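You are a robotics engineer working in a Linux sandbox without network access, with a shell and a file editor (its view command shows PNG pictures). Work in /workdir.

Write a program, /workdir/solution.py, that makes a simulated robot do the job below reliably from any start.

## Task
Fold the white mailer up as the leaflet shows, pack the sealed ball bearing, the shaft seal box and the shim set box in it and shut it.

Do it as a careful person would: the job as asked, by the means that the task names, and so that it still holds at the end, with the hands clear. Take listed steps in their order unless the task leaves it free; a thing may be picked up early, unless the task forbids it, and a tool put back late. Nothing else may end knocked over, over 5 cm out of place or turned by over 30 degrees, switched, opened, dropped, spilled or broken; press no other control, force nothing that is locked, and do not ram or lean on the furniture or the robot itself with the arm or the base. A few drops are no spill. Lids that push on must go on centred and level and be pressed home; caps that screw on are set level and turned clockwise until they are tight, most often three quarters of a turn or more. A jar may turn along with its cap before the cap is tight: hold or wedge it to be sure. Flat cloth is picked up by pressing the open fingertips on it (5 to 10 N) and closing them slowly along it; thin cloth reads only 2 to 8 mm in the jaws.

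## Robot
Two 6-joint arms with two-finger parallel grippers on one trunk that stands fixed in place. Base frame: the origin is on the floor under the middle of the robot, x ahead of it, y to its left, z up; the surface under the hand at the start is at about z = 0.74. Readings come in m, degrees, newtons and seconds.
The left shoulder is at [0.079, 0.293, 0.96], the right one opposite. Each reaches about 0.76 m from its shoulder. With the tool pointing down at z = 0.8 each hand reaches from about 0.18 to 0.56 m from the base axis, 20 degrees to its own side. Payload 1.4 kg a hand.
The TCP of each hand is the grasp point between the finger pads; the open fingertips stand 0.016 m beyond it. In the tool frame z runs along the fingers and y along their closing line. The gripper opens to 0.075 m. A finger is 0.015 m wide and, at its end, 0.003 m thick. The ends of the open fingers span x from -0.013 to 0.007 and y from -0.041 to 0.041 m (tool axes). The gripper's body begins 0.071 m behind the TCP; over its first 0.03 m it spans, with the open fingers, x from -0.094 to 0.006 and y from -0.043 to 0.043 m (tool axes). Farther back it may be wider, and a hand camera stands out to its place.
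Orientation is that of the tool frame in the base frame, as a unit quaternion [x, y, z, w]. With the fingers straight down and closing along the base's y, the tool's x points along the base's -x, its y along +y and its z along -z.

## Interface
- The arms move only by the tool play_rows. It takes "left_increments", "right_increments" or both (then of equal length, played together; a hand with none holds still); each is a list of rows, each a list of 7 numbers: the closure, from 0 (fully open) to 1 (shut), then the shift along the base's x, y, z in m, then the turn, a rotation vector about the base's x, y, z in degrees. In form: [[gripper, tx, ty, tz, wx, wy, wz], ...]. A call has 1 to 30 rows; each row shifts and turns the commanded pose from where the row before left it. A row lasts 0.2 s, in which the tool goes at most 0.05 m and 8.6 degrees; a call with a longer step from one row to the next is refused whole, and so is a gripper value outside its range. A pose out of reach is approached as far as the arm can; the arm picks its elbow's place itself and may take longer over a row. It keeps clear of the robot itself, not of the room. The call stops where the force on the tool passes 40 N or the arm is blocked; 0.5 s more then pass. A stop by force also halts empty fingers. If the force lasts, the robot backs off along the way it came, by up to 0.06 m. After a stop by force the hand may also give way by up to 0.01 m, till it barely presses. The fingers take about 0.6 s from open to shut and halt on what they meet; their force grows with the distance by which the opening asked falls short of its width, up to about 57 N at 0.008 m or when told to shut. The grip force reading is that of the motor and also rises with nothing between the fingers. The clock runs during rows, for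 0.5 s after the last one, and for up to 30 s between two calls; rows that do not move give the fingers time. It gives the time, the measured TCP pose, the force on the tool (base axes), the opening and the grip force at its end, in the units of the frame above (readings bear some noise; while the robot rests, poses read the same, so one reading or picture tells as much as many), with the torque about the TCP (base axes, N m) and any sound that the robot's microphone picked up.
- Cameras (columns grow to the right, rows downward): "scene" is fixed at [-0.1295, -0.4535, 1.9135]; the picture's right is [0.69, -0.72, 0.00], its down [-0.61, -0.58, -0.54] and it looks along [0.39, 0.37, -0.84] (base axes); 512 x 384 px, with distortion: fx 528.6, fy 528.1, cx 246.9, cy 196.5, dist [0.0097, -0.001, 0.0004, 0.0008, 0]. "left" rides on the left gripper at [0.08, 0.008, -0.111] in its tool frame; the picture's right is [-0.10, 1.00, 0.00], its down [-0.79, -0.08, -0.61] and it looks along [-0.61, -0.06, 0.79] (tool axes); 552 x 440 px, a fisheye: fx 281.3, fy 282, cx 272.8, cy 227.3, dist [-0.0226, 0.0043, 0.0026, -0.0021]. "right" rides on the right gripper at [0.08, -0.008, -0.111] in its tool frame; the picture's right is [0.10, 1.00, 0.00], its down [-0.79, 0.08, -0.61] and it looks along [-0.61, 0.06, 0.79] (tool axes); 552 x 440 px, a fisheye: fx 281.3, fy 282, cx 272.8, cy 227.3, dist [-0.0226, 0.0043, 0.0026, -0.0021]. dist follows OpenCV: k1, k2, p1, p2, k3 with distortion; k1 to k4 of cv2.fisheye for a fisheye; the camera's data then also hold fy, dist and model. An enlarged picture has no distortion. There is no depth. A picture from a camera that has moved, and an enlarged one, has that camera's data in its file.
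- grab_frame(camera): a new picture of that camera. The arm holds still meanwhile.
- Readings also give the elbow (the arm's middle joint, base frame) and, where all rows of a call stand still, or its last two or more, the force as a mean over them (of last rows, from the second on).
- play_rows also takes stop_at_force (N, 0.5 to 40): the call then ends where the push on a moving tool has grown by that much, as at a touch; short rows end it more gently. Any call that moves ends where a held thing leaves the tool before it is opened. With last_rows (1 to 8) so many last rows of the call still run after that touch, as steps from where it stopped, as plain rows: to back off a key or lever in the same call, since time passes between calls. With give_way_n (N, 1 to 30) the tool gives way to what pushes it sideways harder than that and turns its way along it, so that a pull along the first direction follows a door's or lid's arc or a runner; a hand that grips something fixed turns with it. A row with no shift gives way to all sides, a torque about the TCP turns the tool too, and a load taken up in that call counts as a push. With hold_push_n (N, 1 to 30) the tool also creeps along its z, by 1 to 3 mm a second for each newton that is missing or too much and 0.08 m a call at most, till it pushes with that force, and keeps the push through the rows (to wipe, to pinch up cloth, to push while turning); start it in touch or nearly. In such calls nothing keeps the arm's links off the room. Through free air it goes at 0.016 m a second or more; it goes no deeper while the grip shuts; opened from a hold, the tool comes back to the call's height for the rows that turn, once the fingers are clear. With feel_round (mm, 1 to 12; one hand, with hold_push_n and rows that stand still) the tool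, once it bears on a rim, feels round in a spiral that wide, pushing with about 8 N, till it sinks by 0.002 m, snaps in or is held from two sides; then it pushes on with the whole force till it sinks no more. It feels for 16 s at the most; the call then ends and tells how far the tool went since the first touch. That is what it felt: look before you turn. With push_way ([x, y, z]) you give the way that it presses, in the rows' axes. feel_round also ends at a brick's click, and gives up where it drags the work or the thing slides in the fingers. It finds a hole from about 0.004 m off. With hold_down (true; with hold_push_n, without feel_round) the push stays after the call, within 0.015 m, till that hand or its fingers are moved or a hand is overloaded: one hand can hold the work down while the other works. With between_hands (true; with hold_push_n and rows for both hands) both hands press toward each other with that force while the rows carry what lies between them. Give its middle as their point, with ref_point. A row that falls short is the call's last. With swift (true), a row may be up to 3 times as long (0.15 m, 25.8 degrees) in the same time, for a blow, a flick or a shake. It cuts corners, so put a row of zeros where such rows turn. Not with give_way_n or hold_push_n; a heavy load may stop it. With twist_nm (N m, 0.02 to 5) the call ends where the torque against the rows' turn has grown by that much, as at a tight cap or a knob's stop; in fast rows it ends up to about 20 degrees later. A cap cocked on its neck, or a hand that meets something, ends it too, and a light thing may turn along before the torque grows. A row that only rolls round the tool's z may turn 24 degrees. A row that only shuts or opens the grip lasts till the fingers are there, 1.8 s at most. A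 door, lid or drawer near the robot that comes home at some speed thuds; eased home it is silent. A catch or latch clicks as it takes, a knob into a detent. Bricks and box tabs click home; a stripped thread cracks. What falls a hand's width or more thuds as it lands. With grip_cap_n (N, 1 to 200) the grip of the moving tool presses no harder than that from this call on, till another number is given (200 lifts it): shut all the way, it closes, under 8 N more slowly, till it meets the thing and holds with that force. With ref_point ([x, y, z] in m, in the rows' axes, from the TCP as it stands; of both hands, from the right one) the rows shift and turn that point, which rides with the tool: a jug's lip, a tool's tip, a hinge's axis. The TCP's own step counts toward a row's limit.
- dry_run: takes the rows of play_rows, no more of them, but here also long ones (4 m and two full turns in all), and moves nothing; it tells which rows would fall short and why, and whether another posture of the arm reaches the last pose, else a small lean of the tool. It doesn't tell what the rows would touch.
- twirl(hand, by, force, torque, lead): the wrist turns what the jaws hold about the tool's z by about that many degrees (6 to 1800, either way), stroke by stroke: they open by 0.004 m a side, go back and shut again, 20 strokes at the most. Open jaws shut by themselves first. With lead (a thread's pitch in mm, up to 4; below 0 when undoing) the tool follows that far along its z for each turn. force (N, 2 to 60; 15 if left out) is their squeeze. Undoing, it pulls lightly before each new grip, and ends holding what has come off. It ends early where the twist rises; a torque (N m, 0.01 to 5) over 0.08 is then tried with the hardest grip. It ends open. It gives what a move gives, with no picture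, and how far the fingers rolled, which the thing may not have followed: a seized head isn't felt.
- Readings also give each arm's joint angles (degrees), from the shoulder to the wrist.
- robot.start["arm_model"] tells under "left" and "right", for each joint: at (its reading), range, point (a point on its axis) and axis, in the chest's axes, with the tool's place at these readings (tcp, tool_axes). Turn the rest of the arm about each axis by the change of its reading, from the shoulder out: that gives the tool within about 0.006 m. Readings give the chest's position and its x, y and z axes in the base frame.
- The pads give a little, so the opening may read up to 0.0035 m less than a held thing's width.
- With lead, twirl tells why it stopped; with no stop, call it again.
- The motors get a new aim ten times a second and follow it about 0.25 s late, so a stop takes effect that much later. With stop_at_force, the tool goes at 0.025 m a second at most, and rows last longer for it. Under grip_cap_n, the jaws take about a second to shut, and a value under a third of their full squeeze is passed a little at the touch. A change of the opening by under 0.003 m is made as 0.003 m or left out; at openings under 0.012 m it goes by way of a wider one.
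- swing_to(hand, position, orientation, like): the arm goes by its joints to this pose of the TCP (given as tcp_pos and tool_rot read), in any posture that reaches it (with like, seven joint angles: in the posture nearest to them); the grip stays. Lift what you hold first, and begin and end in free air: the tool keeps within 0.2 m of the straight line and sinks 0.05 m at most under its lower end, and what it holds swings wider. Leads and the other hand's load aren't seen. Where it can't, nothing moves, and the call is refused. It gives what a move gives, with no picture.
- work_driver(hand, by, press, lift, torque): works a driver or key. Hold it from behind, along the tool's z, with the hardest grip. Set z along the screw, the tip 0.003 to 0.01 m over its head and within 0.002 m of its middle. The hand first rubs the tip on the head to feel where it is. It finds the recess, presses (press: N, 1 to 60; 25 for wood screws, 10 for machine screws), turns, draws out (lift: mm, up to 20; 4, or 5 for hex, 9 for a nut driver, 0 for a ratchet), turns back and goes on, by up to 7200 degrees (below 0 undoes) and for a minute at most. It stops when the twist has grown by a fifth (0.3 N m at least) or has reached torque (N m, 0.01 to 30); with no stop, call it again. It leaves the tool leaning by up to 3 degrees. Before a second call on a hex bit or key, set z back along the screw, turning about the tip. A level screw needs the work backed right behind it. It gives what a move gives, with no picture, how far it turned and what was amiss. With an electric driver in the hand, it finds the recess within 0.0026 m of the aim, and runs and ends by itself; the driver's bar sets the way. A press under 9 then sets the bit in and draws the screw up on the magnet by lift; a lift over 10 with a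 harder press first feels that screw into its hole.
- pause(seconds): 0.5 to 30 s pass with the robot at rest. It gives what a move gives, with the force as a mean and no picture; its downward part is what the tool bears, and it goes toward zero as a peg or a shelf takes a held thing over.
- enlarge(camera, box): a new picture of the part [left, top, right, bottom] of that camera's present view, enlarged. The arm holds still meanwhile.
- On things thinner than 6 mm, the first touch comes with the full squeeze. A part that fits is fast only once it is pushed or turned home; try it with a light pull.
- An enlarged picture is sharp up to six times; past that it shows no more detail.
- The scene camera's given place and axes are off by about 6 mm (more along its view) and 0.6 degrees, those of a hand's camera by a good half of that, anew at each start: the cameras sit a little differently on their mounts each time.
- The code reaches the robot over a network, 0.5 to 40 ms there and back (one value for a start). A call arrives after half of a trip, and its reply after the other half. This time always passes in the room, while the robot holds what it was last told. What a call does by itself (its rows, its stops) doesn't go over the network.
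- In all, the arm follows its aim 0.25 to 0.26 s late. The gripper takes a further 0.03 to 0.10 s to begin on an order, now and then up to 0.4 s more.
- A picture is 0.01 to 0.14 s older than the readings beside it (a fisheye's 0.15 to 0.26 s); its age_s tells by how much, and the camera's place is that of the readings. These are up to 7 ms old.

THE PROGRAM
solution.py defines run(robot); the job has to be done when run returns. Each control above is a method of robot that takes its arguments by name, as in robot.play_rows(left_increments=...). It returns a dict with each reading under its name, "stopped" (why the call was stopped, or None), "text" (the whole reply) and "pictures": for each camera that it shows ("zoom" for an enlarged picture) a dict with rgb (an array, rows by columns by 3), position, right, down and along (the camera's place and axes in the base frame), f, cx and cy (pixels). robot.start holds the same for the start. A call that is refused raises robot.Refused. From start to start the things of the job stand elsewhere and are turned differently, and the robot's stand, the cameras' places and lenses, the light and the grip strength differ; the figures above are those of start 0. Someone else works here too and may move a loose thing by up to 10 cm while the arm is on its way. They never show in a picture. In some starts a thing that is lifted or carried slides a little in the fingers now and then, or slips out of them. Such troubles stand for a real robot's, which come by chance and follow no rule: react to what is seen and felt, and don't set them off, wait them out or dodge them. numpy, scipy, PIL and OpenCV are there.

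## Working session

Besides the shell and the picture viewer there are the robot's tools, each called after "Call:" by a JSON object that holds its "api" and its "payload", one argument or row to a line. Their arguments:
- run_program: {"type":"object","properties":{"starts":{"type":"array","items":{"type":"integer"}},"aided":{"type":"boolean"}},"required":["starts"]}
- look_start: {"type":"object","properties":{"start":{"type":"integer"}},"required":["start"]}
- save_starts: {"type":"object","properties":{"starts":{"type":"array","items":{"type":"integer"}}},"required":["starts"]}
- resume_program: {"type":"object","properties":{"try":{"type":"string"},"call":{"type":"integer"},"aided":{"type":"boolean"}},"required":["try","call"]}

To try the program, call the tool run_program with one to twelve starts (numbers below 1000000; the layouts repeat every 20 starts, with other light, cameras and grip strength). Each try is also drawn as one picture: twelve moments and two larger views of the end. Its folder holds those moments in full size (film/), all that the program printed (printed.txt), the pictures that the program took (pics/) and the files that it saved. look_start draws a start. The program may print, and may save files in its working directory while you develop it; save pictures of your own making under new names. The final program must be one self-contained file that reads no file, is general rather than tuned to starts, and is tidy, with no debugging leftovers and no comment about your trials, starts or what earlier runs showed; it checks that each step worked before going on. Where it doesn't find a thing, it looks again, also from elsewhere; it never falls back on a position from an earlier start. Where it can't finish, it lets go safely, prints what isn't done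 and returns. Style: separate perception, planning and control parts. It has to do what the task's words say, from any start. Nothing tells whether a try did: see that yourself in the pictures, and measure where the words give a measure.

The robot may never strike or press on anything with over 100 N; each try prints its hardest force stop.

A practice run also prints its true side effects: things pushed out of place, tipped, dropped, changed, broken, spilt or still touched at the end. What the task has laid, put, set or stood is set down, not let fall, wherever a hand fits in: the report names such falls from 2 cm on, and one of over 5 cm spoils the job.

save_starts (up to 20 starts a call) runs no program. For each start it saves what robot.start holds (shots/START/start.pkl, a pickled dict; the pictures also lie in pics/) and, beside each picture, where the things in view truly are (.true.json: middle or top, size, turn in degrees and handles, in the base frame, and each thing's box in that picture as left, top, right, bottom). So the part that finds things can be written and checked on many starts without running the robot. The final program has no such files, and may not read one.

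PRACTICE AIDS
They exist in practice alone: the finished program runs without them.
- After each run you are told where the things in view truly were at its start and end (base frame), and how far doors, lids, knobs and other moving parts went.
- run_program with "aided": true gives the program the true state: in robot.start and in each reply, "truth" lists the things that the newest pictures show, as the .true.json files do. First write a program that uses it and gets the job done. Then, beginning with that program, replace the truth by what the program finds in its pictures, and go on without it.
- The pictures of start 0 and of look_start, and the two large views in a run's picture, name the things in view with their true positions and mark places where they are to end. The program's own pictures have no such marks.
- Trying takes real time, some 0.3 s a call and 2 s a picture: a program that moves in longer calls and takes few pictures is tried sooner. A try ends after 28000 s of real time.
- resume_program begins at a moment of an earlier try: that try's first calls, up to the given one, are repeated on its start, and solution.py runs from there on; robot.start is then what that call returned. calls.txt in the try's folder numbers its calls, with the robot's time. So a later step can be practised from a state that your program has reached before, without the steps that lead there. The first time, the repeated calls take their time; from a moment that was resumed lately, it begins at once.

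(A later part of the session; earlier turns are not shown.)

```bash
cd /workdir && cat src/b_sight.py
```

```text
# ======================================================================================
# Perception
# ======================================================================================


def camera_pose(picture):
    return pose(nearest_rotation(np.column_stack([picture[k] for k in ("right", "down", "along")])), picture["position"])


def white_of(picture):
    """The colour that white card has in a camera."""
    low = picture["rgb"].min(2)
    return np.median(picture["rgb"][low >= np.percentile(low, 90)], 0).astype(np.float32)


def read_at(image, pixels):
    flat = pixels.reshape(len(pixels), -1, 2).astype(np.float32)
    return cv2.remap(image, flat, None, cv2.INTER_LINEAR).reshape(pixels.shape[:-1])


class View:
    """A hand camera's picture, sorted into card, table and the brown of cut edges."""

    def __init__(self, picture, place, white):
        self.place = place
        self.focal = np.array([picture["f"], picture.get("fy", picture["f"])])
        self.centre = np.array([picture["cx"], picture["cy"]])
        self.fisheye = picture["dist"] if picture.get("model") == "fisheye" else None
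        self.colour = cv2.GaussianBlur(picture["rgb"].astype(np.float32), (0, 0), 0.7) / white
        red, green, blue = self.colour.transpose(2, 0, 1)
        high, low = self.colour.max(2), self.colour.min(2)
        self.light = (red + blue) / 2
        self.table = ((green - red > 0.07 * (green + red) + 0.01) & (green > blue)).astype(np.float32)
        self.card = ((high - low < 0.14 * high) & (low > 0.42)).astype(np.float32) * (1 - self.table)
        self.brown = cv2.morphologyEx(np.maximum(red - blue, 0) * (red > green), cv2.MORPH_TOPHAT, np.ones((13, 13)))
        self.near_brown = cv2.dilate((self.brown > 0.09).astype(np.float32), np.ones((5, 5)))

    def placed(self, place):
        view = copy.copy(self)
        view.place = place
        return view

    def tinted(self, name):
        """Where the picture has the colour of a part."""
        red, green, blue = self.colour.transpose(2, 0, 1) + 0.02
        return {"yellow": (green > 1.5 * blue) & (red > 1.05 * green) & (red < 1.7 * green),
                "purple": (red > 1.12 * green) & (blue > 1.12 * green) & (blue < 1.4 * red),
                "blue": (blue > 1.1 * green) & (blue > 1.12 * red)}[name].astype(np.uint8)

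    def project(self, points):
        """The pixels of points in the base frame."""
        x = apply(inverse(self.place), points)
        if self.fisheye is None:
            return x[..., :2] / np.maximum(x[..., 2:], 1e-3) * self.focal + self.centre
        radius = np.linalg.norm(x[..., :2], axis=-1, keepdims=True) + 1e-12
        angle = np.minimum(np.arctan2(radius, x[..., 2:]), 1.5)
        bent = angle * np.polyval([*self.fisheye[::-1], 1], angle ** 2)
        return x[..., :2] / radius * bent * self.focal + self.centre

    def from_above(self, image, xs, ys, z):
        """An image laid out on a level plane, with a row for each x and a column for each y."""
        grid = np.stack([*np.meshgrid(xs, ys, indexing="ij"), np.full((len(xs), len(ys)), z)], -1)
        return cv2.remap(image, self.project(grid).astype(np.float32), None, cv2.INTER_LINEAR)


class Outline:
    """Points along the edges of all panels, and which of them a camera sees."""

    NAMES = list(PANELS)
    CORNER = np.array([-140.0, -245.0])

    def __init__(self):
        self.labels = np.full((900, 980), 255, np.uint8)
        for index, panel in enumerate(PANELS.values()):
            cv2.fillPoly(self.labels, [((np.array(panel.outline) - self.CORNER)[:, ::-1] * 32).astype(np.int32)], index, shift=4)
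        samples = [sample for index in range(len(PANELS)) for sample in self.along(index)]
        self.panel, self.point, self.normal, self.cut = map(np.array, zip(*samples))

    def label(self, uv):
        cells = np.clip(np.nan_to_num((uv - self.CORNER) * 2 + 0.5), 0, np.array(self.labels.shape) - 1).astype(int)
        return self.labels[cells[..., 0], cells[..., 1]]

    def along(self, index):
        name = self.NAMES[index]
        corners = np.array(PANELS[name].outline)
        joined = [i for i, other in enumerate(self.NAMES) if name == PANELS[other].parent or other == PANELS[name].parent]
        sense = np.sign(cv2.contourArea(corners.astype(np.float32), True))
        for a, b in zip(corners, np.roll(corners, -1, 0)):
            count, normal = int(np.linalg.norm(b - a) / 4), unit([b[1] - a[1], a[0] - b[0]]) * sense
            for t in (np.arange(count) + 0.5) / count:
                u, v = point = a + t * (b - a)
                if abs(v) < 228 or not 17 < abs(u) < 47:
                    yield index, np.r_[point, CARD / 2] * MM, np.r_[normal, 0], self.label(point + normal) not in joined

    def poses(self, frame, angles):
        found = {None: frame}
        for name, panel in PANELS.items():
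            found[name] = found[panel.parent] @ hinge_pose(name, angles.get(name, 0))
        return np.array([found[name] for name in PANELS])

    def depth(self, poses, eye, points):
        """Where the lines from the eye to these points (at 1) first meet a panel."""
        nearest = np.full(len(points), np.inf)
        for index, place in enumerate(poses):
            start, rays = apply(inverse(place), eye) / MM, (points - eye) @ place[:3, :3] / MM
            t = (CARD * (start[2] > CARD / 2) - start[2]) / (rays[:, 2] + 1e-12)
            hit = (t > 0) & (self.label(start[:2] + t[:, None] * rays[:, :2]) == index)
            nearest = np.where(hit, np.minimum(nearest, t), nearest)
        return nearest

    def seen(self, view, frame, angles):
        """The visible cut edges and rims against the table, with their pixels and the way out of the panel."""
        poses, eye = self.poses(frame, angles), view.place[:3, 3]
        rots = poses[self.panel, :3, :3]
        middle = np.einsum("nij,nj->ni", rots, self.point) + poses[self.panel, :3, 3]
        normal, up = np.einsum("nij,nj->ni", rots, self.normal), rots[:, :, 2]
        rays = middle - eye
        pixel = np.linalg.norm(rays, axis=1) / view.focal[0]
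        rays /= np.linalg.norm(rays, axis=1, keepdims=True)
        side = np.cross(rays, np.cross(normal, up))
        length = np.linalg.norm(side, axis=1)
        side *= (np.sign((side * normal).sum(1)) / (length + 1e-9))[:, None]
        cut = self.cut & ((rays * normal).sum(1) < 0) & (CARD * MM * abs((side * up).sum(1)) > 1.3 * pixel)
        rise = np.where(cut, 0, -np.sign((rays * up).sum(1)) * CARD / 2 * MM)
        place, out = middle + rise[:, None] * up, np.maximum(3.5 * pixel, 3 * MM)[:, None] * side
        inside, outside, face = np.split(self.depth(poses, eye, np.vstack([place - out, place + out, middle + MM * normal])), 3)
        rim = np.isinf(outside) & (abs(inside - 1) < 0.08) & ((side * normal).sum(1) > 0.25)
        pixels = view.project(place)
        keep = np.where(cut, face > 0.99, rim) & (length > 0.35)
        keep &= ((pixels > 5) & (pixels < np.array(view.light.shape[::-1]) - 6)).all(1)
        along = view.project(place + MM * np.cross(normal, up)) - pixels
        way = along[:, ::-1] * [1, -1] / (np.linalg.norm(along, axis=1, keepdims=True) + 1e-9)
        way *= np.sign(((view.project(place + out) - pixels) * way).sum(1))[:, None]
        local = self.point + rise[:, None] * [0, 0, 1]
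        return Edges(*(part[keep] for part in (self.panel, local, cut, pixels, way)))


Edges = namedtuple("Edges", "panel point cut pixels way")
Fit = namedtuple("Fit", "frame angles views spread matched")
OUTLINE = Outline()


def match(view, edges, reach):
    """How far (pixels) along its way the picture has each edge, and whether it has it at all."""
    steps = np.arange(-reach - 3, reach + 3.1, 0.5)
    pixels = edges.pixels[:, None] + edges.way[:, None] * steps[:, None]
    beside = 1.5 * edges.way[:, None, ::-1] * [1, -1]
    light, card, table = (read_at(image, pixels) for image in (view.light, view.card, view.table))
    brown = sum(read_at(view.brown, pixels + k * beside) for k in (-1, 0, 1)) / 3
    rims = (light[:, 4:-8] - light[:, 8:-4]) * (card[:, :-12] > 0.5) * (table[:, 12:] > 0.5)
    cuts = (brown[:, 4:-8] + brown[:, 6:-6] + brown[:, 8:-4]) / 2
    answer, steps = np.where(edges.cut[:, None], cuts, rims), steps[6:-6]
    best = np.argmax(answer * (1 - 0.5 * abs(steps) / reach), 1)
    near = abs(steps - steps[best, None]) <= 2.5
    peak = (answer * near).max(1)
    weight = np.maximum(answer - 0.6 * peak[:, None], 0) * near + 1e-12
    return weight @ steps / weight.sum(1), (peak > 0.09) & (abs(steps[best]) < reach)


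def agreement(view, frame, angles):
    """For each panel, the number of its edge points that the picture bears out, less those that it denies."""
    edges = OUTLINE.seen(view, frame, angles)
    if not len(edges.panel):
        return np.zeros(len(PANELS))
    inside, outside = edges.pixels - 3 * edges.way, edges.pixels + 3 * edges.way
    rims = read_at(view.card, inside) * read_at(view.table, outside) - read_at(view.table, inside)
    brown = read_at(view.near_brown, edges.pixels)
    cuts = brown - 0.7 * (1 - brown) * (read_at(view.card, edges.pixels) + read_at(view.table, edges.pixels))
    return np.bincount(edges.panel, np.where(edges.cut, cuts, rims), len(PANELS))


def fit(views, frame, angles, doubts, loose=(20, 6), slack=(1.5, 0.3), reaches=(14, 9, 5, 3, 2)):
    """Fits the mailer's pose and fold angles to pictures.

    doubts says by how many degrees some angles may be off; loose, how far (mm, degrees) the mailer may have slid;
    slack, how far each camera may be from its known place."""
    names = list(doubts)
    prior = 1 / np.r_[loose[0], loose, list(doubts.values()), np.tile(np.repeat(slack, 3), len(views))] ** 2

    def state(x, index=None):
        own = np.zeros(6) if index is None else x[3 + len(names):].reshape(-1, 6)[index]
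        return (frame @ pose(rot_z(x[2]), [*x[:2] * MM, 0]) @ pose(exp_rot(np.radians(own[3:])), own[:3] * MM),
                {**angles, **{name: angles.get(name, 0) + change for name, change in zip(names, x[3:])}})

    def offsets(x, index, edges):
        poses = OUTLINE.poses(*state(x, index))[edges.panel]
        places = np.einsum("nij,nj->ni", poses[:, :3, :3], edges.point) + poses[:, :3, 3]
        return ((views[index].project(places) - edges.pixels) * edges.way).sum(1)

    x, information, matched = np.zeros(len(prior)), np.diag(prior), 0
    for reach in reaches:
        parts = []
        for index, view in enumerate(views):
            edges = OUTLINE.seen(view, *state(x, index))
            if len(edges.panel) >= 10:
                slopes = [offsets(x + 0.01 * step, index, edges) / 0.01 for step in np.eye(len(x))]
                parts.append((*match(view, edges, reach), np.column_stack(slopes)))
        if not parts:
            break
        shift, found, slopes = map(np.concatenate, zip(*parts))
        move = np.zeros(len(x))
        for width in (1, 0.5, 0.25, 0.25):
            weight = 0.3 * found / (1 + ((slopes @ move - shift) / (width * reach)) ** 2) ** 2
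            information = slopes.T @ (slopes * weight[:, None]) + np.diag(prior)
            move = np.linalg.solve(information, slopes.T @ (weight * shift) - prior * x)
        x, matched = x + move, int((found & (abs(slopes @ move - shift) < 1)).sum())
    frame_found, angles_found = state(x)
    aligned = [view.placed(frame_found @ inverse(state(x, index)[0]) @ view.place) for index, view in enumerate(views)]
    return Fit(frame_found, angles_found, aligned, np.sqrt(np.diag(np.linalg.inv(information))), matched)


def carried_by(name):
    """Which panels move when this one folds."""
    def hangs(other):
        return other is not None and (other == name or hangs(PANELS[other].parent))
    return np.array([hangs(other) for other in PANELS])


def support(found, changes, panels=slice(None)):
    """The number of edge points that speak for some panels, with some fold angles changed."""
    return sum(agreement(view, found.frame, {**found.angles, **changes})[panels].sum() for view in found.views)


def merit(found):
    """The share of the edges in view that the pictures bear out."""
    return support(found, {}) / (1 + sum(len(OUTLINE.seen(view, found.frame, found.angles).panel) for view in found.views))


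def read_mailer(views, frame, angles, expect):
    """Fits the mailer from the angles that a step should have left, and checks each of these against all others."""
    sprung = [name for name, angle in angles.items() if angle not in (0, 90)]
    doubts = {**dict.fromkeys(sprung, 3), **dict.fromkeys(expect, 8)}
    found = fit(views, frame, {**angles, **expect}, doubts)
    if support(found, angles) > support(found, {}) + 20:
        found = fit(views, frame, angles, doubts)
    for name, angle in expect.items():
        choices = [found.angles[name], *range(min(angle - 40, -15), max(angle + 40, 15), 3)]
        scores = [support(found, {name: choice}, carried_by(name)) for choice in choices]
        if max(scores) > scores[0] + 0.2 * abs(scores[0]) + 5:
            found = fit(views, found.frame, {**found.angles, name: choices[np.argmax(scores)]}, doubts)
    return found


def find_blank(view):
    """The pose of the flat blank that agrees best with a picture."""
    cell = 4
    xs, ys = np.arange(-200, 1000, cell) * MM, np.arange(-750, 750, cell) * MM
    ground = view.from_above(view.card - view.table, xs, ys, TABLE)
    span = np.arange(-330, 331, cell)
    grid, best = np.stack(np.meshgrid(span, span, indexing="ij"), -1), (-1, None)
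    for yaw in range(-90, 91, 3):
        shape = (OUTLINE.label(grid @ rot_z(yaw)[:2, :2]) < 255).astype(np.float32)
        shape = cv2.morphologyEx(shape, cv2.MORPH_CLOSE, np.ones((3, 3)))
        pattern = 2.5 * shape - 1.5 * cv2.dilate(shape, np.ones((13, 13)))
        scores = cv2.matchTemplate(ground, pattern.astype(np.float32), cv2.TM_CCORR) / abs(pattern).sum()
        row, column = np.unravel_index(scores.argmax(), scores.shape)
        if scores.max() > best[0]:
            best = scores.max(), pose(rot_z(yaw), [xs[row] + 330 * MM, ys[column] + 330 * MM, TABLE])
    return best[1]


def find_mailer(views, frame, angles):
    """The pose, up to 12 cm from this one, at which the partly folded mailer covers card and is ringed by table."""
    poses, shifts = OUTLINE.poses(frame, angles), np.arange(-120, 121, 8) * MM
    shifts = np.stack([*np.meshgrid(shifts, shifts), np.zeros((len(shifts),) * 2)], -1).reshape(-1, 1, 3)
    edge = np.einsum("nij,nj->ni", poses[OUTLINE.panel, :3, :3], OUTLINE.point - 8 * MM * OUTLINE.normal) + poses[OUTLINE.panel, :3, 3]
    ground = apply(frame, np.mgrid[-200:400:12, -300:301:12, :1].reshape(3, -1).T * MM)
    yaws, scores = np.arange(-36, 37, 4), 0
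    for view in views:
        hidden = np.isfinite(OUTLINE.depth(poses, view.place[:3, 3], ground)).reshape(50, -1).astype(np.uint8)
        ring = ground[(cv2.dilate(hidden, np.ones((5, 5))) > hidden).ravel()]
        for points, image in ((edge[::4], view.card - view.table), (ring, view.table - view.card)):
            turned = [apply(frame @ pose(rot_z(yaw)) @ inverse(frame), points) for yaw in yaws]
            scores = scores + np.array([read_at(image, view.project(part + shifts)).mean(1) for part in turned])
    yaw, shift = np.unravel_index(scores.argmax(), scores.shape)
    return pose(place=shifts[shift, 0]) @ frame @ pose(rot_z(yaws[yaw]))


PLOT = 5
GROUND = np.moveaxis(np.mgrid[100:800:PLOT, -650:650:PLOT], 0, -1)


def bare_table(views):
    """The plots of the ground that at least two pictures show as table."""
    return sum(view.from_above(view.table, GROUND[:, 0, 0] * MM, GROUND[0, :, 1] * MM, TABLE) for view in views) > 1.5


CELL = 1.5
XS, YS = np.arange(100, 800, CELL) * MM, np.arange(-650, 650, CELL) * MM


def find_carton(view, part, floor):
    """The pose of a small carton and how well (up to 1) its outline fits. What its foot and its top share is its plan."""
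    mask = view.tinted(part.colour)
    cv2.drawContours(mask, cv2.findContours(mask, cv2.RETR_EXTERNAL, cv2.CHAIN_APPROX_SIMPLE)[0], -1, 1, -1)
    plan = np.minimum(*(view.from_above(mask.astype(np.float32), XS, YS, floor + z * MM) for z in (0, part.size[2])))
    best = None, 0
    for outline in cv2.findContours((plan > 0.5).astype(np.uint8), cv2.RETR_EXTERNAL, cv2.CHAIN_APPROX_SIMPLE)[0]:
        (column, row), sides, angle = cv2.minAreaRect(outline)
        ratios = (np.sort(sides)[::-1] * CELL + 0.1) / part.size[:2]
        score = np.minimum(ratios, 1 / ratios).prod() * cv2.contourArea(outline) / max(np.prod(sides), 1)
        if score > best[1]:
            place = XS[0] + row * CELL * MM, YS[0] + column * CELL * MM, floor
            best = pose(rot_z(90 * (sides[0] > sides[1]) - angle), place), score
    return best


def find_bearing(view, part, floor):
    """The pose of the bearing and how much (up to 1) of its blue seal shows as a ring."""
    plan = view.from_above(view.tinted(part.colour).astype(np.float32), XS, YS, floor + part.size[2] * MM)
    span = np.arange(-27, 28) * CELL
    radius = np.hypot(*np.meshgrid(span, span))
    ring, rest = abs(radius - 21.5) < 2, (radius < 13) | (abs(radius - 35) < 5)
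    scores = cv2.filter2D(plan, -1, (ring / ring.sum() - 2 * rest / rest.sum()).astype(np.float32))
    row, column = np.unravel_index(cv2.GaussianBlur(scores, (0, 0), 1).argmax(), scores.shape)
    return pose(place=[XS[row], YS[column], floor]), scores[row, column]


def find_part(view, part, floor=TABLE):
    return (find_bearing if part.colour == "blue" else find_carton)(view, part, floor)


def find_tip(view, near):
    """The pixel of a dark fingertip's apex against an even, lighter ground, or None."""
    left, top = np.round(near).astype(int) - [16, 16]
    patch = cv2.resize(view.colour[top:top + 36, left:left + 33, 1], None, fx=4, fy=4, interpolation=cv2.INTER_CUBIC)
    ground, finger = np.percentile(patch[:24], 20), np.percentile(patch, 2)
    labels = cv2.connectedComponents((patch < (ground + finger) / 2).astype(np.uint8))[1]
    if ground < 1.5 * finger or not labels[-1].any():
        return None
    rows, columns = np.nonzero(labels == np.bincount(labels[-1][labels[-1] > 0]).argmax())
    apex = np.array([columns[rows < rows.min() + 12].mean(), rows.min() - 0.5])
    above = patch[max(rows.min() - 24, 0):max(rows.min() - 8, 1), max(int(apex[0]) - 24, 0):int(apex[0]) + 24]
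    slim = np.ptp(columns[rows < rows.min() + 24]) < 48
    return (apex - 1.5) / 4 + [left, top] if slim and rows.min() > 8 and abs(above / ground - 1).max() < 0.25 else None


# A picture from a hand: the arm's joints and their sag, and the view placed in the tool's frame.
Shot = namedtuple("Shot", "hand q sag lens")
APEXES = np.array([(7, -39.3, 16), (7, 39.3, 16)]) * MM


def find_tips(lenses):
    """The pixels of both open fingertips, from several pictures of one camera."""
    found = [[find_tip(lens, near) for lens in lenses] for near in lenses[0].project(APEXES)]
    return np.array([np.median([tip for tip in tips if tip is not None] or [[np.nan] * 2], 0) for tips in found])


def calibrate(chains, sightings, frame):
    """The errors of both arms and the blank's pose that explain shots of the blank, and how far these scatter."""
    lenses = {hand: [shot.lens for shot, _ in sightings if shot.hand == hand] for hand in HANDS}
    tips = {hand: find_tips(lenses[hand]) for hand in HANDS}

    def state(x):
        errors = {hand: Errors(chains[hand], part * Errors.DOUBT) for hand, part in zip(HANDS, np.split(x[3:], 2))}
        return errors, pose(rot_z(heading(frame) + 5 * x[2]), [*frame[:2, 3] + 30 * MM * x[:2], TABLE])

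    def misses(x):
        errors, place = state(x)
        found = [x]
        for shot, blank in sightings:
            felt = errors[shot.hand].true_pose(shot.q, shot.sag)
            seen = place @ inverse(shot.lens.place @ errors[shot.hand].camera @ blank)
            found += [apply(felt - seen, np.array(TIP) * MM) / MM, log_rot(felt[:3, :3] @ seen[:3, :3].T) / np.radians(0.2)]
        for hand in HANDS:
            lens = lenses[hand][-1]
            found.append(np.nan_to_num(lens.placed(lens.place @ errors[hand].camera).project(APEXES) - tips[hand]).ravel() / 0.6)
        return np.concatenate(found)

    first = least_squares(misses, np.zeros(3 + 2 * len(Errors.DOUBT)), max_nfev=6)
    best = least_squares(misses, first.x, loss="soft_l1", f_scale=2, max_nfev=6)
    return *state(best.x), np.sqrt(np.mean(best.fun[len(best.x):] ** 2))
```

```bash
cd /workdir && cat lab.py exp.py tmp/fuzz.py tmp/ed.py tmp/f.sh; cat solution.py
```

```text
"""dev harness: loads src/ parts, adds truth-based eyes, logging, checkpoints"""
import sys,glob,pickle,os,time,copy,inspect
sys.path.insert(0,'/workdir')
for _f in sorted(glob.glob('/workdir/src/[a-z]_*.py')): exec(compile(open(_f).read(),_f,'exec'),globals())
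import dev
np.set_printoptions(precision=0,suppress=True,linewidth=170,floatmode='fixed')
AB=lambda n:''.join(w[0] for w in n.split()).upper()
class Tap:
    """wraps the robot: counts calls, logs notes and pictures"""
    def __init__(s,robot,out=None):
        s.robot=robot; s.Refused=robot.Refused; s.start=dict(robot.start); s.n=0; s.log=[]; s.truth={}; s.sim=bool(robot.start.get('sim')); s.tag=''; s.last=s.start; s.probe=None
        s.f=out or (sys.stdout if s.sim else open('log.txt','w')); s.resumed=s.start['time']>1 and not s.sim; s.seen={}; s.looks=[]
        s.upd(s.start)
    def p(s,*a): print(*a,file=s.f,flush=True)
    def upd(s,r):
        for t in r.get('truth') or []:
            n=t['name'].replace('white mailer ','').replace('tuck flap','tuck'); s.truth[n]=t
    def __getattr__(s,name):
        if name.startswith('__'): raise AttributeError(name)
        def call(**k):
            r=getattr(s.robot,name)(**k); s.n+=1; s.upd(r); lite={a:b for a,b in r.items() if a not in('pictures','truth')}
            if name in('grab_frame','enlarge'): s.log.append(('pic',k['camera'],dict(list(r['pictures'].values())[0]),r.get('truth'),s.last,s.tag))
            elif name!='dry_run':
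                s.last=lite; s.log.append(('move',lite,name,s.tag,k,s.probe() if s.probe else None))
                note=[x for x in r['text'].split('\n') if x and not x.startswith(('left_','right_','chest','time')) and 'allow a turn' not in x and 'stops so far' not in x]
                if note or r['stopped']: s.p('  NOTE',s.n,str(note)[:200],[(a,b) for a,b in r.items() if not a.startswith(('left','right','chest','time','text','stopped','pictures','truth'))])
            return r
        return call
    def angles(s,before=None):
        if 'white mailer' not in s.truth: return ''
        t=s.truth['white mailer']; now={AB(n):round(x['now']) for n,x in sorted(s.truth.items()) if 'now' in x}
        now['box']=f"{t['centre'][0]*1e3:.0f},{t['centre'][1]*1e3:.0f},{t['centre'][2]*1e3-741:.0f},y{(t['yaw']+270)%360-180:.0f},t{t['tilt']:.0f}"
        for n in ('sealed ball bearing','shaft seal box','shim set box'):
            if n in s.truth:
                p=apply(inverse(dev.box_frame(s.truth)),s.truth[n]['centre'])/MM
                if abs(p[0])<70 and abs(p[1])<100: now[n.split()[1]]=f"{p[0]:.0f},{p[1]:.0f},{p[2]:.0f}"
        old=before if before is not None else {}
        ch={k:v for k,v in now.items() if (v!=old.get(k) if isinstance(v,str) else abs(v-old.get(k,0))>1.5)}; old.update(ch)
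        return ' '.join(f'{k}={v}' for k,v in ch.items())
    def save(s):
        if s.sim:
            ims=[]
            for l in s.log:
                if l[0]=='pic' and l[2]['rgb'] is not None: im=l[2]['rgb'].copy(); cv2.putText(im,l[5],(4,16),0,.5,(255,255,0),1); ims.append(im)
            if ims: dev.montage(ims[::max(1,-(-len(ims)//12))][-12:],4,'/workdir/tmp/a.png',.85)
        else: pickle.dump((s.start,s.log),open('log.pkl','wb')); pickle.dump(s.looks,open('looks.pkl','wb'))
_jf=Arm.joints_for; WORST={}
def _jf2(s,*a):
    q,m=_jf(s,*a)
    if m>1.5e-3 and m>WORST.get(s.hand,(0,))[0]: WORST[s.hand]=(round(float(m),3),np.degrees(q).round().astype(int).tolist())
    return q,m
Arm.joints_for=_jf2
class Lab:
    """runs the steps of the Job with per-call logging and checkpoints"""
    def __init__(s,robot,out=None):
        s.tap=Tap(robot,out); s.arms=Arms(s.tap); s.done=[]; s.shown={}; s.watch=None
        s.no=int(os.getcwd().split('start')[-1].split('_')[0])
        s.eyes=Eyes(s.arms); s.job=Job(s.arms,s.eyes)
        if s.tap.resumed:
            c=pickle.load(open(s.nearest(s.tap.start),'rb')); s.restore(c); s.tap.upd(s.tap.start)
        s.tap.probe=lambda:{h:{k:copy.deepcopy(v) for k,v in s.arms.arm[h].__dict__.items() if k not in('chain','trail','errors')} for h in HANDS}
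        play=s.arms.play; look=s.eyes.look; sight=s.eyes.sight; learn=s.eyes.learn
        def logged(rows,**k):
            ok=play(rows,**k); st=inspect.stack(0); fr=[f for f in st if f.filename.endswith(('_job.py','exp.py','solution.py'))]
            if not any(f.function=='settle' for f in st[:3]): s.see(f'{fr[0].function}:{fr[0].lineno}'+''.join(f" x{f.frame.f_locals['effort']:.1f}{f.frame.f_locals['lead']:+.0f}" for f in st if f.function=='follow') if fr else '',list(rows),[f.function for f in fr])
            return ok
        def looked(*a,**k):
            t=time.process_time(); before=(s.eyes.frame,dict(s.eyes.angles),a,k); ok=look(*a,**k); f=s.eyes.last; T=s.tap.truth
            s.tap.looks.append((s.tap.n,before,[v.place for v in f.views],{h:s.arms.arm[h].errors for h in HANDS},dict(s.eyes.white)))
            d=inverse(dev.box_frame(T))@f.frame if 'white mailer' in T else np.eye(4)
            s.tap.p(f'  LOOK[{s.tap.n}] {ok} m{f.matched} q{merit(f):.2f} at {f.frame[0,3]*1e3:.0f},{f.frame[1,3]*1e3:.0f},y{heading(f.frame):.0f} off {d[0,3]*1e3:.0f},{d[1,3]*1e3:.0f},y{heading(d):.1f}',' '.join(f"{AB(n)}={x:.0f}/{T.get(n,{}).get('now',0):.0f}" for n,x in f.angles.items() if (T and abs(x-T.get(n,{}).get('now',0))>3) or (a and n in a[0])),f'{time.process_time()-t:.1f}s')
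            return ok
        def sighted(part,views):
            ok=sight(part,views); caller=inspect.stack(0)[1].function
            if caller!='look':
                P,sc=max((find_part(v,part) for v in views),key=lambda f:f[1]); t=s.tap.truth.get(part.name)
                s.tap.p(f'  SIGHT[{s.tap.n}] {caller} {part.colour} {sc:.2f}',*([P[:2,3]/MM,round(heading(P))] if P is not None else []),*(['truth',np.array(t['centre'])/MM,t['yaw']] if t else []))
            return ok
        def learned(sightings):
            ok=learn(sightings); f=s.eyes.frame
            s.tap.p(f'  LEARN[{s.tap.n}] {ok}',''.join('.x'[b is None] for _,b in sightings),*([f[:2,3]/MM,round(heading(f))] if f is not None else []),s.tap.angles(s.shown)); return ok
        s.arms.play=logged; s.eyes.look=looked; s.eyes.sight=sighted; s.eyes.learn=learned
    def key(s,r): return '%.1f_%d'%(r['time'],abs(round(1e3*(r['left_tcp_pos'][0]+3*r['right_tcp_pos'][1]))))
    def nearest(s,r):
        t,k=map(float,s.key(r).split('_')); far=lambda f:(lambda a:abs(float(a[1])-t)*10+abs(float(a[2])-k))(os.path.basename(f)[:-4].split('_'))
        return min(glob.glob(f'/workdir/ck/{s.no}_*_*.pkl'),key=lambda f:(round(far(f)/3),-os.path.getmtime(f)))
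    def state(s): return dict(arms={h:{k:v for k,v in s.arms.arm[h].__dict__.items() if k!='chain'} for h in HANDS},done=list(s.done),truth=s.tap.truth,n=s.tap.n,reply=s.tap.last,clicks=s.arms.clicks,eyes={k:v for k,v in s.eyes.__dict__.items() if k not in('arms','look','sight','learn','last','views')})
    def restore(s,c):
        for h in HANDS: s.arms.arm[h].__dict__.update(c['arms'][h])
        s.done=c['done']; s.tap.truth=c['truth']; s.tap.n=s.tap.start['n0']=c['n']; s.arms.reply=c['reply']; s.eyes.__dict__.update(c['eyes'])
    def see(s,tag,hands,fns):
        s.tap.tag=tag; a=s.arms; t=lambda P:apply(inverse(s.eyes.frame)@P,np.array(TIP)*MM)/MM; fn=fns[0] if fns else ''; moving=fn in('travel','let_go','hold','survey')
        if s.eyes.frame is None or (any(f in('survey','inspect','let_go','park') for f in fns[:2]) and not WORST): return
        if s.watch and not moving: s.tap.grab_frame(camera={'other':OTHER[hands[0]],'own':hands[0]}.get(s.watch,s.watch))
        i=lambda v:','.join(f'{x:.0f}' for x in v+.001)
        s.tap.p(f"[{s.tap.n}] {tag if not moving else fn} "+' '.join(f"{h[0]}({i(t(a.where(h)))}) e({i(t(a.where(h))-t(a.aim(h)))}) w{a.opening(h):.0f}" for h in hands)+' '+s.tap.angles(s.shown)+(f' REACH {WORST}' if WORST else ''))
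        WORST.clear()
    def stage(s,name,fn):
        if name in s.done: return
        s.tap.p('--',name); fn(); s.done.append(name); s.tap.tag=name+' end'; os.makedirs('/workdir/ck',exist_ok=True)
        s.arms.wait(.5); pickle.dump(s.state(),open(f"/workdir/ck/{s.no}_{s.key(s.arms.reply)}.pkl",'wb'))
        s.tap.p(f'== {name}: call {s.tap.n} t={s.arms.reply["time"]:.0f}',s.tap.angles())
from lab import *
import traceback
UPTO=None; WATCH={}
def run(robot):
    L=Lab(robot)
    try:
        if L.tap.resumed:
            for h in HANDS: L.arms.arm[h].lost=True; L.arms.resume(h)
        for n,f in L.job.steps():
            L.watch=WATCH.get(n); L.stage(n,f)
            if n==UPTO: return
        L.job.withdraw(); L.arms.wait(20); L.tap.grab_frame(camera='scene'); L.tap.p('== END',L.tap.angles())
    except (Trouble,robot.Refused) as e: L.tap.p('== TROUBLE',e); print('TROUBLE',e)
    except Exception: L.tap.p('== ERROR',traceback.format_exc()); print('ERROR')
    finally: L.tap.save()
"""runs the whole job on a kinematic mock with random mishaps, to catch plain errors. usage: fuzz.py first last rate [file]"""
import sys,glob,pickle,inspect,time,traceback
for _f in ([sys.argv[4]] if len(sys.argv)>4 else sorted(glob.glob('/workdir/src/[a-z]_*.py'))): exec(compile(open(_f).read(),_f,'exec'),globals())
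import json
class Refused(Exception): pass
class Mock:
    Refused=Refused
    def __init__(s,k,rate):
        s.start=pickle.load(open(f'/workdir/shots/{k%20}/start.pkl','rb')); s.rng=np.random.default_rng(k); s.rate=rate; s.r={a:b for a,b in s.start.items() if a not in('pictures','truth')}; s.n=0; s.t=0
        s.cmd={h:read_pose(s.start,h) for h in HANDS}
    def bad(s,k=1): return s.rng.random()<s.rate*k
    def play_rows(s,left_increments=None,right_increments=None,grip_cap_n=None):
        st=[f.function for f in inspect.stack(0)]; s.n+=1; r=dict(s.r,stopped=None,text='',heard=None)
        for h,rows in zip(HANDS,(left_increments,right_increments)):
            if rows is None: continue
            a=np.array(rows); assert a.shape[1]==7 and 1<=len(a)<=30 and np.isfinite(a).all() and (np.linalg.norm(a[:,1:4],axis=1)<=.05).all() and (np.linalg.norm(a[:,4:],axis=1)<=8.6).all() and (a[:,0]>=0).all() and (a[:,0]<=1).all(),a
            arm=s.arms.arm[h]; q=np.array(r[h+'_joint angles']); q[JOINTS]=np.degrees(arm.q)+(s.rng.normal(0,2,6) if s.bad(.1) else 0); P=arm.chain.forward(np.radians(q[JOINTS])); w=(1-a[-1,0])*75
            if w<1 and not s.bad():
                fr={f.function:f.frame.f_locals for f in inspect.stack(0)}
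                w=next((f['part'].size[1]-1 for f in fr.values() if isinstance(f.get('part'),Part)),9.5 if 'turn_down' in fr else 2.2)
            r.update({h+'_joint angles':list(q),h+'_tcp_pos':list(P[:3,3]),h+'_tool_rot':list(Rotation.from_matrix(P[:3,:3]).as_quat()),h+'_gripper_width':w*MM}); n=len(rows)
        s.t+=.2*n+.5
        if 'stroke' in st and not s.bad(3): r['heard']='click, click'
        k=s.rng.integers(1,n+1)
        if s.bad(.1): r['stopped']=r['text']=f'stopped in row {k} (left hand): '+s.rng.choice(['the held thing left the tool','the force on the tool passed its limit'])
        elif s.bad(.1): r['text']=f"right hand out of reach, approached as far as the arm can: row {k} (row {k}: the arm would meet the other arm; short by {s.rng.choice([.003,.02])} m and 3.0 degrees)"
        s.r=r; return r
    def swing_to(s,**k):
        if s.bad(): raise Refused('no')
        return dict(s.r,stopped=None,text='')
    def pause(s,seconds): assert .5<=seconds<=30; s.t+=seconds; return dict(s.r,stopped=None,text='')
RealEyes=Eyes; RealArms=Arms
class Arms(RealArms):
    def __init__(s,robot): super().__init__(robot); robot.arms=s
class Eyes(RealEyes):
    def __init__(s,arms):
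        super().__init__(arms); s.m=arms.robot; s.T={}
        for f in glob.glob(f'/workdir/shots/{K%20}/pics/*.true.json'):
            d=json.load(open(f)); s.T.update({t['name']:t for t in (d if isinstance(d,list) else d['things'])})
        s.true={p:pose(rot_z(s.T[p.name]['yaw']),[*s.T[p.name]['centre'][:2],TABLE]) if p.name in s.T else pose(place=[.5,.3*SIGN[p.hand],TABLE]) for p in PARTS}
    def shoot(s,hand): return hand
    def view(s,shot): return shot
    def sight_blank(s,shot): t=s.T['white mailer']; s.frame=pose(rot_z(t['yaw']+90),[*t['centre'][:2],TABLE]); return np.eye(4)
    def learn(s,x): s.table=(GROUND[...,0]>170)&(GROUND[...,0]<660)&(GROUND[...,1]>-420); [s.sight(p,[]) for p in PARTS]; return not s.m.bad()
    def look(s,expect):
        if s.m.bad(): return False
        if not s.m.bad(2): s.angles={**s.angles,**expect}
        s.frame=s.frame@pose(rot_z(s.m.rng.normal(0,1)),[*s.m.rng.normal(0,.002,2),0]); return True
    def sight(s,part,views):
        if s.m.bad(): return False
        if inspect.stack(0)[1].function=='make_room': s.true[part]=pose(place=[*s.arms.where(part.hand)[:2,3],TABLE])
        s.parts[part]=s.true[part]; return True
    def in_box(s,part): return not s.m.bad()
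for K in range(int(sys.argv[1]),int(sys.argv[2])+1):
    m=Mock(K,float(sys.argv[3])); t=time.time()
    try: run(m)
    except Exception: print(traceback.format_exc()[-900:])
    print(K,m.n,'calls',round(m.t),'s',round(time.time()-t))
class Ed:
    def __init__(s,name): s.p='/workdir/src/'+name+'.py'; s.s=open(s.p).read()
    def rep(s,a,b):
        assert s.s.count(a)==1,(a,s.s.count(a)); s.s=s.s.replace(a,b); return s
    def cut(s,a,b,new):
        assert s.s.count(a)==1,(a,s.s.count(a)); i=s.s.index(a); j=s.s.index(b,i+1) if b else len(s.s); s.s=s.s[:i]+new+s.s[j:]; return s
    def __enter__(s): return s
    def __exit__(s,t,*a):
        if t is None: open(s.p,'w').write(s.s)
sed -e 's/ b|i_[a-z ]*:[0-9]*//g' -e 's/ \(ball\|seal\|set\)=[-0-9,]*//g' | cut -c1-${1:-200}
import sys; sys.path.insert(0,'/workdir'); from exp import run
```

```bash
cd /workdir && for s in 13 14; do awk '/-- fold the left wall/,/== fold the right wall|TROUBLE/' runs/055_start$s/log.txt | grep -E 'pry|follow|roll_side|LOOK|==|--' | head -42 | sh tmp/f.sh 150; echo; done
```

```text
-- fold the left wall
[228] pry:238 l(5,200,6) e(-1,-1,-1) w56 
[229] pry:239 x1.0+0 l(4,193,42) e(-1,-3,2) w56 LIW=10 LOW=6 LWT=11
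[230] pry:239 x0.9-0 l(4,173,70) e(-1,-7,-0) w56 LIW=15 LOW=13 LWT=27
[231] pry:239 x0.8-1 l(4,146,90) e(-1,-11,-3) w56 LOW=19 LWT=44
[232] pry:239 x0.7-2 l(5,140,95) e(-0,-9,-3) w56 LIW=13 LOW=23
[233] pry:240 l(4,194,67) e(-1,-4,1) w56 LIW=1 LOW=6 LWT=19
[234] roll_side:329 l(-11,218,8) e(-3,-1,-1) w0 
[235] roll_side:330 x1.0+0 l(-9,201,39) e(-1,-3,1) w0 LIW=3 LOW=12 LWT=26
[236] roll_side:330 x0.9-1 l(-9,180,65) e(-1,-2,-0) w0 LIW=6 LOW=24 LWT=33
[237] roll_side:330 x0.9-1 l(-9,159,82) e(-2,-1,-2) w14 LOW=41 LWT=35
[238] roll_side:330 x1.0-1 l(-8,131,90) e(-2,-2,-1) w38 LOW=62
[239] roll_side:330 x1.0-1 l(-9,100,87) e(-4,-4,2) w62 LBE=86 LFE=88 LOW=82
[240] roll_side:330 x0.9-2 l(-10,83,70) e(-5,-3,0) w75 LBE=97 LFE=90 LIW=10 LOW=90 LWT=42
[241] roll_side:330 x0.9-2 l(-9,75,57) e(-5,-2,1) w75 LIW=24 LWT=49
[263] roll_side:335 l(-3,101,87) e(5,-4,2) w28 
  LOOK[273] True m369 q0.47 at 377,-3,y0 off -8,1,y0.2 L=-62/-64 1.2s
== fold the left wall: call 274 t=521 BW=90 FW=88 LBE=90 LFE=90 LIW=89 LOW=90 LWT=91 L=-64 RBE=82 RFE=84 RLW=43 box=385,-4,1,y0,t0
-- fold the right wall
[277] pry:238 r(5,-202,7) e(-0,-1,0) w56 
[278] pry:239 x1.0+0 r(4,-195,42) e(-1,2,2) w56 RIW=11 ROW=5 RWT=12
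[279] pry:239 x0.9-0 r(4,-165,72) e(-1,16,2) w56 RIW=-2 ROW=0 RWT=7
[280] pry:242 r(6,-176,90) e(1,5,-0) w56 
[282] pry:238 r(3,-201,7) e(-2,-0,0) w56 
[283] pry:239 x1.0+0 r(5,-186,45) e(0,10,5) w56 RIW=11 ROW=4 RWT=26
[284] pry:239 x0.8-1 r(5,-169,71) e(-0,13,2) w56 RIW=13 ROW=16 RWT=30
[285] pry:239 x0.6-2 r(5,-149,91) e(0,9,-1) w56 ROW=30
[286] pry:239 x0.5-3 r(6,-142,96) e(0,7,-2) w56 RBE=84 ROW=34
[287] pry:240 r(6,-195,68) e(1,3,2) w56 RBE=82 RIW=1 ROW=12 RWT=12
[288] roll_side:329 r(-11,-218,9) e(-3,1,-0) w0 
[289] roll_side:330 x1.0+0 r(-9,-202,41) e(-1,1,3) w0 RIW=3 ROW=19 RWT=16
[290] roll_side:330 x0.9-1 r(-9,-180,68) e(-1,1,2) w0 RIW=6 ROW=30 RWT=22
[291] roll_side:330 x0.9-2 r(-9,-161,82) e(-1,-0,-1) w15 ROW=48
[292] roll_side:330 x1.0-1 r(-9,-132,91) e(-2,1,-1) w38 RFE=88 ROW=69
[293] roll_side:330 x1.0-1 r(-10,-100,85) e(-5,3,1) w62 RBE=90 RFE=90 ROW=90
[294] roll_side:330 x0.9-1 r(-9,-85,69) e(-5,0,-1) w74 RIW=13 RWT=43
[295] roll_side:330 x1.0-1 r(-9,-78,53) e(-4,-0,-2) w74 RWT=66
[310] roll_side:335 r(-4,-97,85) e(4,1,0) w28 RIW=98
  LOOK[319] True m324 q0.37 at 380,-0,y-0 off -7,-0,y-0.3 L=-67/-65 1.1s
== fold the right wall: call 320 t=610 BW=89 FW=89 LBE=90 LFE=90 LIW=89 LOW=90 LWT=91 L=-65 RBE=90 RFE=90 RIW=90 RLW=38 ROW=90 RWT=89 box=387,0,0,y0,t

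-- fold the left wall
[210] pry:238 l(1,201,6) e(-4,-1,-0) w56 
[211] pry:239 x1.0+0 l(0,194,40) e(-5,-3,1) w56 LIW=11 LOW=5 LWT=12 box=375,-3,0,y-2,t0
[212] pry:239 x1.0-0 l(2,173,70) e(-3,-8,-0) w56 LIW=15 LOW=12 LWT=27
[213] pry:239 x0.9-1 l(4,147,90) e(-1,-10,-3) w56 LOW=21 LWT=41
[214] pry:239 x0.7-1 l(4,141,96) e(-1,-8,-3) w56 LOW=25
[215] pry:240 l(2,194,67) e(-3,-3,1) w56 LIW=2 LOW=7 LWT=18
[216] roll_side:329 l(-13,218,7) e(-5,-1,-2) w0 
[217] roll_side:330 x1.0+0 l(-9,201,40) e(-0,-2,2) w0 LIW=4 LOW=15 LWT=21
[218] roll_side:330 x0.9-1 l(-8,179,67) e(0,-2,1) w0 LIW=7 LOW=26 LWT=29 box=375,-2,0,y-2,t0
[219] roll_side:330 x0.9-2 l(-9,161,82) e(-1,1,-1) w15 LOW=41 LWT=32
[220] roll_side:330 x1.0-0 l(-10,132,88) e(-4,-1,-3) w39 LFE=85 LIW=9 LOW=64
[221] roll_side:330 x1.0-1 l(-10,100,83) e(-5,-3,-1) w62 LBE=87 LFE=88 LOW=83 LWT=34
[222] roll_side:330 x0.9-2 l(-9,85,68) e(-5,-0,-2) w74 LBE=95 LFE=90 LIW=13 LOW=90 LWT=41
[223] roll_side:330 x0.9-2 l(-10,78,53) e(-5,0,-2) w74 LBE=99 LIW=22 LWT=56
[243] roll_side:335 l(-2,97,86) e(6,-5,1) w28 box=376,-7,0,y-1,t0
  LOOK[252] True m386 q0.45 at 369,-4,y-1 off -7,3,y0.4 L=-57/-63 1.2s
== fold the left wall: call 253 t=485 BW=91 FW=88 LBE=90 LFE=90 LIW=90 LOW=90 LWT=89 L=-63 RBE=83 RFE=83 RLW=40 box=376,-7,0,y-1,t0
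-- fold the right wall
[259] pry:238 r(4,-201,7) e(-2,-0,0) w56 
[260] pry:239 x1.0+0 r(3,-195,41) e(-2,1,1) w56 RIW=11 ROW=5 RWT=11
[261] pry:239 x1.0-0 r(3,-175,70) e(-2,5,-0) w56 RIW=15 ROW=7 RWT=33
[262] pry:239 x0.9-1 r(7,-140,91) e(2,17,-2) w56 ROW=0 RWT=10
[263] pry:242 r(5,-150,113) e(-0,7,0) w56 
[268] pry:238 r(2,-199,7) e(-3,2,1) w56 
[269] pry:239 x1.0+0 r(4,-183,44) e(-1,13,4) w56 RIW=11 ROW=3 RWT=30
[270] pry:242 r(5,-192,59) e(0,4,-1) w56 RIW=1 ROW=0 RWT=12
[273] pry:238 r(2,-198,7) e(-3,3,1) w56 
[274] pry:239 x1.0+0 r(3,-182,44) e(-2,15,4) w56 RIW=11 ROW=5 RWT=30
[275] pry:242 r(2,-192,57) e(-3,4,-2) w56 RIW=1 ROW=0 RWT=12
  LOOK[280] True m378 q0.44 at 368,-4,y-1 off -8,3,y0.5 L=-57/-63 ROW=1/0 RWT=10/12 RIW=0/1 1.7s
[286] pry:238 r(4,-199,8) e(-1,3,1) w56 
[287] pry:239 x1.0+0 r(5,-182,44) e(0,14,4) w56 RIW=11 ROW=5 RWT=29
[288] pry:242 r(3,-194,58) e(-2,3,-2) w56 RIW=1 ROW=0 RWT=12
[290] pry:238 r(4,-198,7) e(-2,3,1) w56 
[291] pry:239 x1.0+0 r(4,-181,44) e(-1,16,5) w56 RIW=11 ROW=5 RWT=30
[292] pry:242 r(2,-192,58) e(-3,5,-2) w56 RIW=1 ROW=0 RWT=12
[295] pry:238 r(1,-199,7) e(-4,2,0) w56 
[296] pry:239 x1.0+0 r(3,-183,41) e(-2,13,2) w56 RIW=11 ROW=4 RWT=29
[297] pry:242 r(5,-192,57) e(-1,4,-3) w56 RIW=1 ROW=0 RWT=12
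  LOOK[302] True m370 q0.45 at 368,-4,y-1 off -8,4,y0.5 L=-57/-63 ROW=2/0 RWT=10/12 RIW=0/1 1.6s
[307] pry:238 r(4,-198,7) e(-1,3,0) w56 
```

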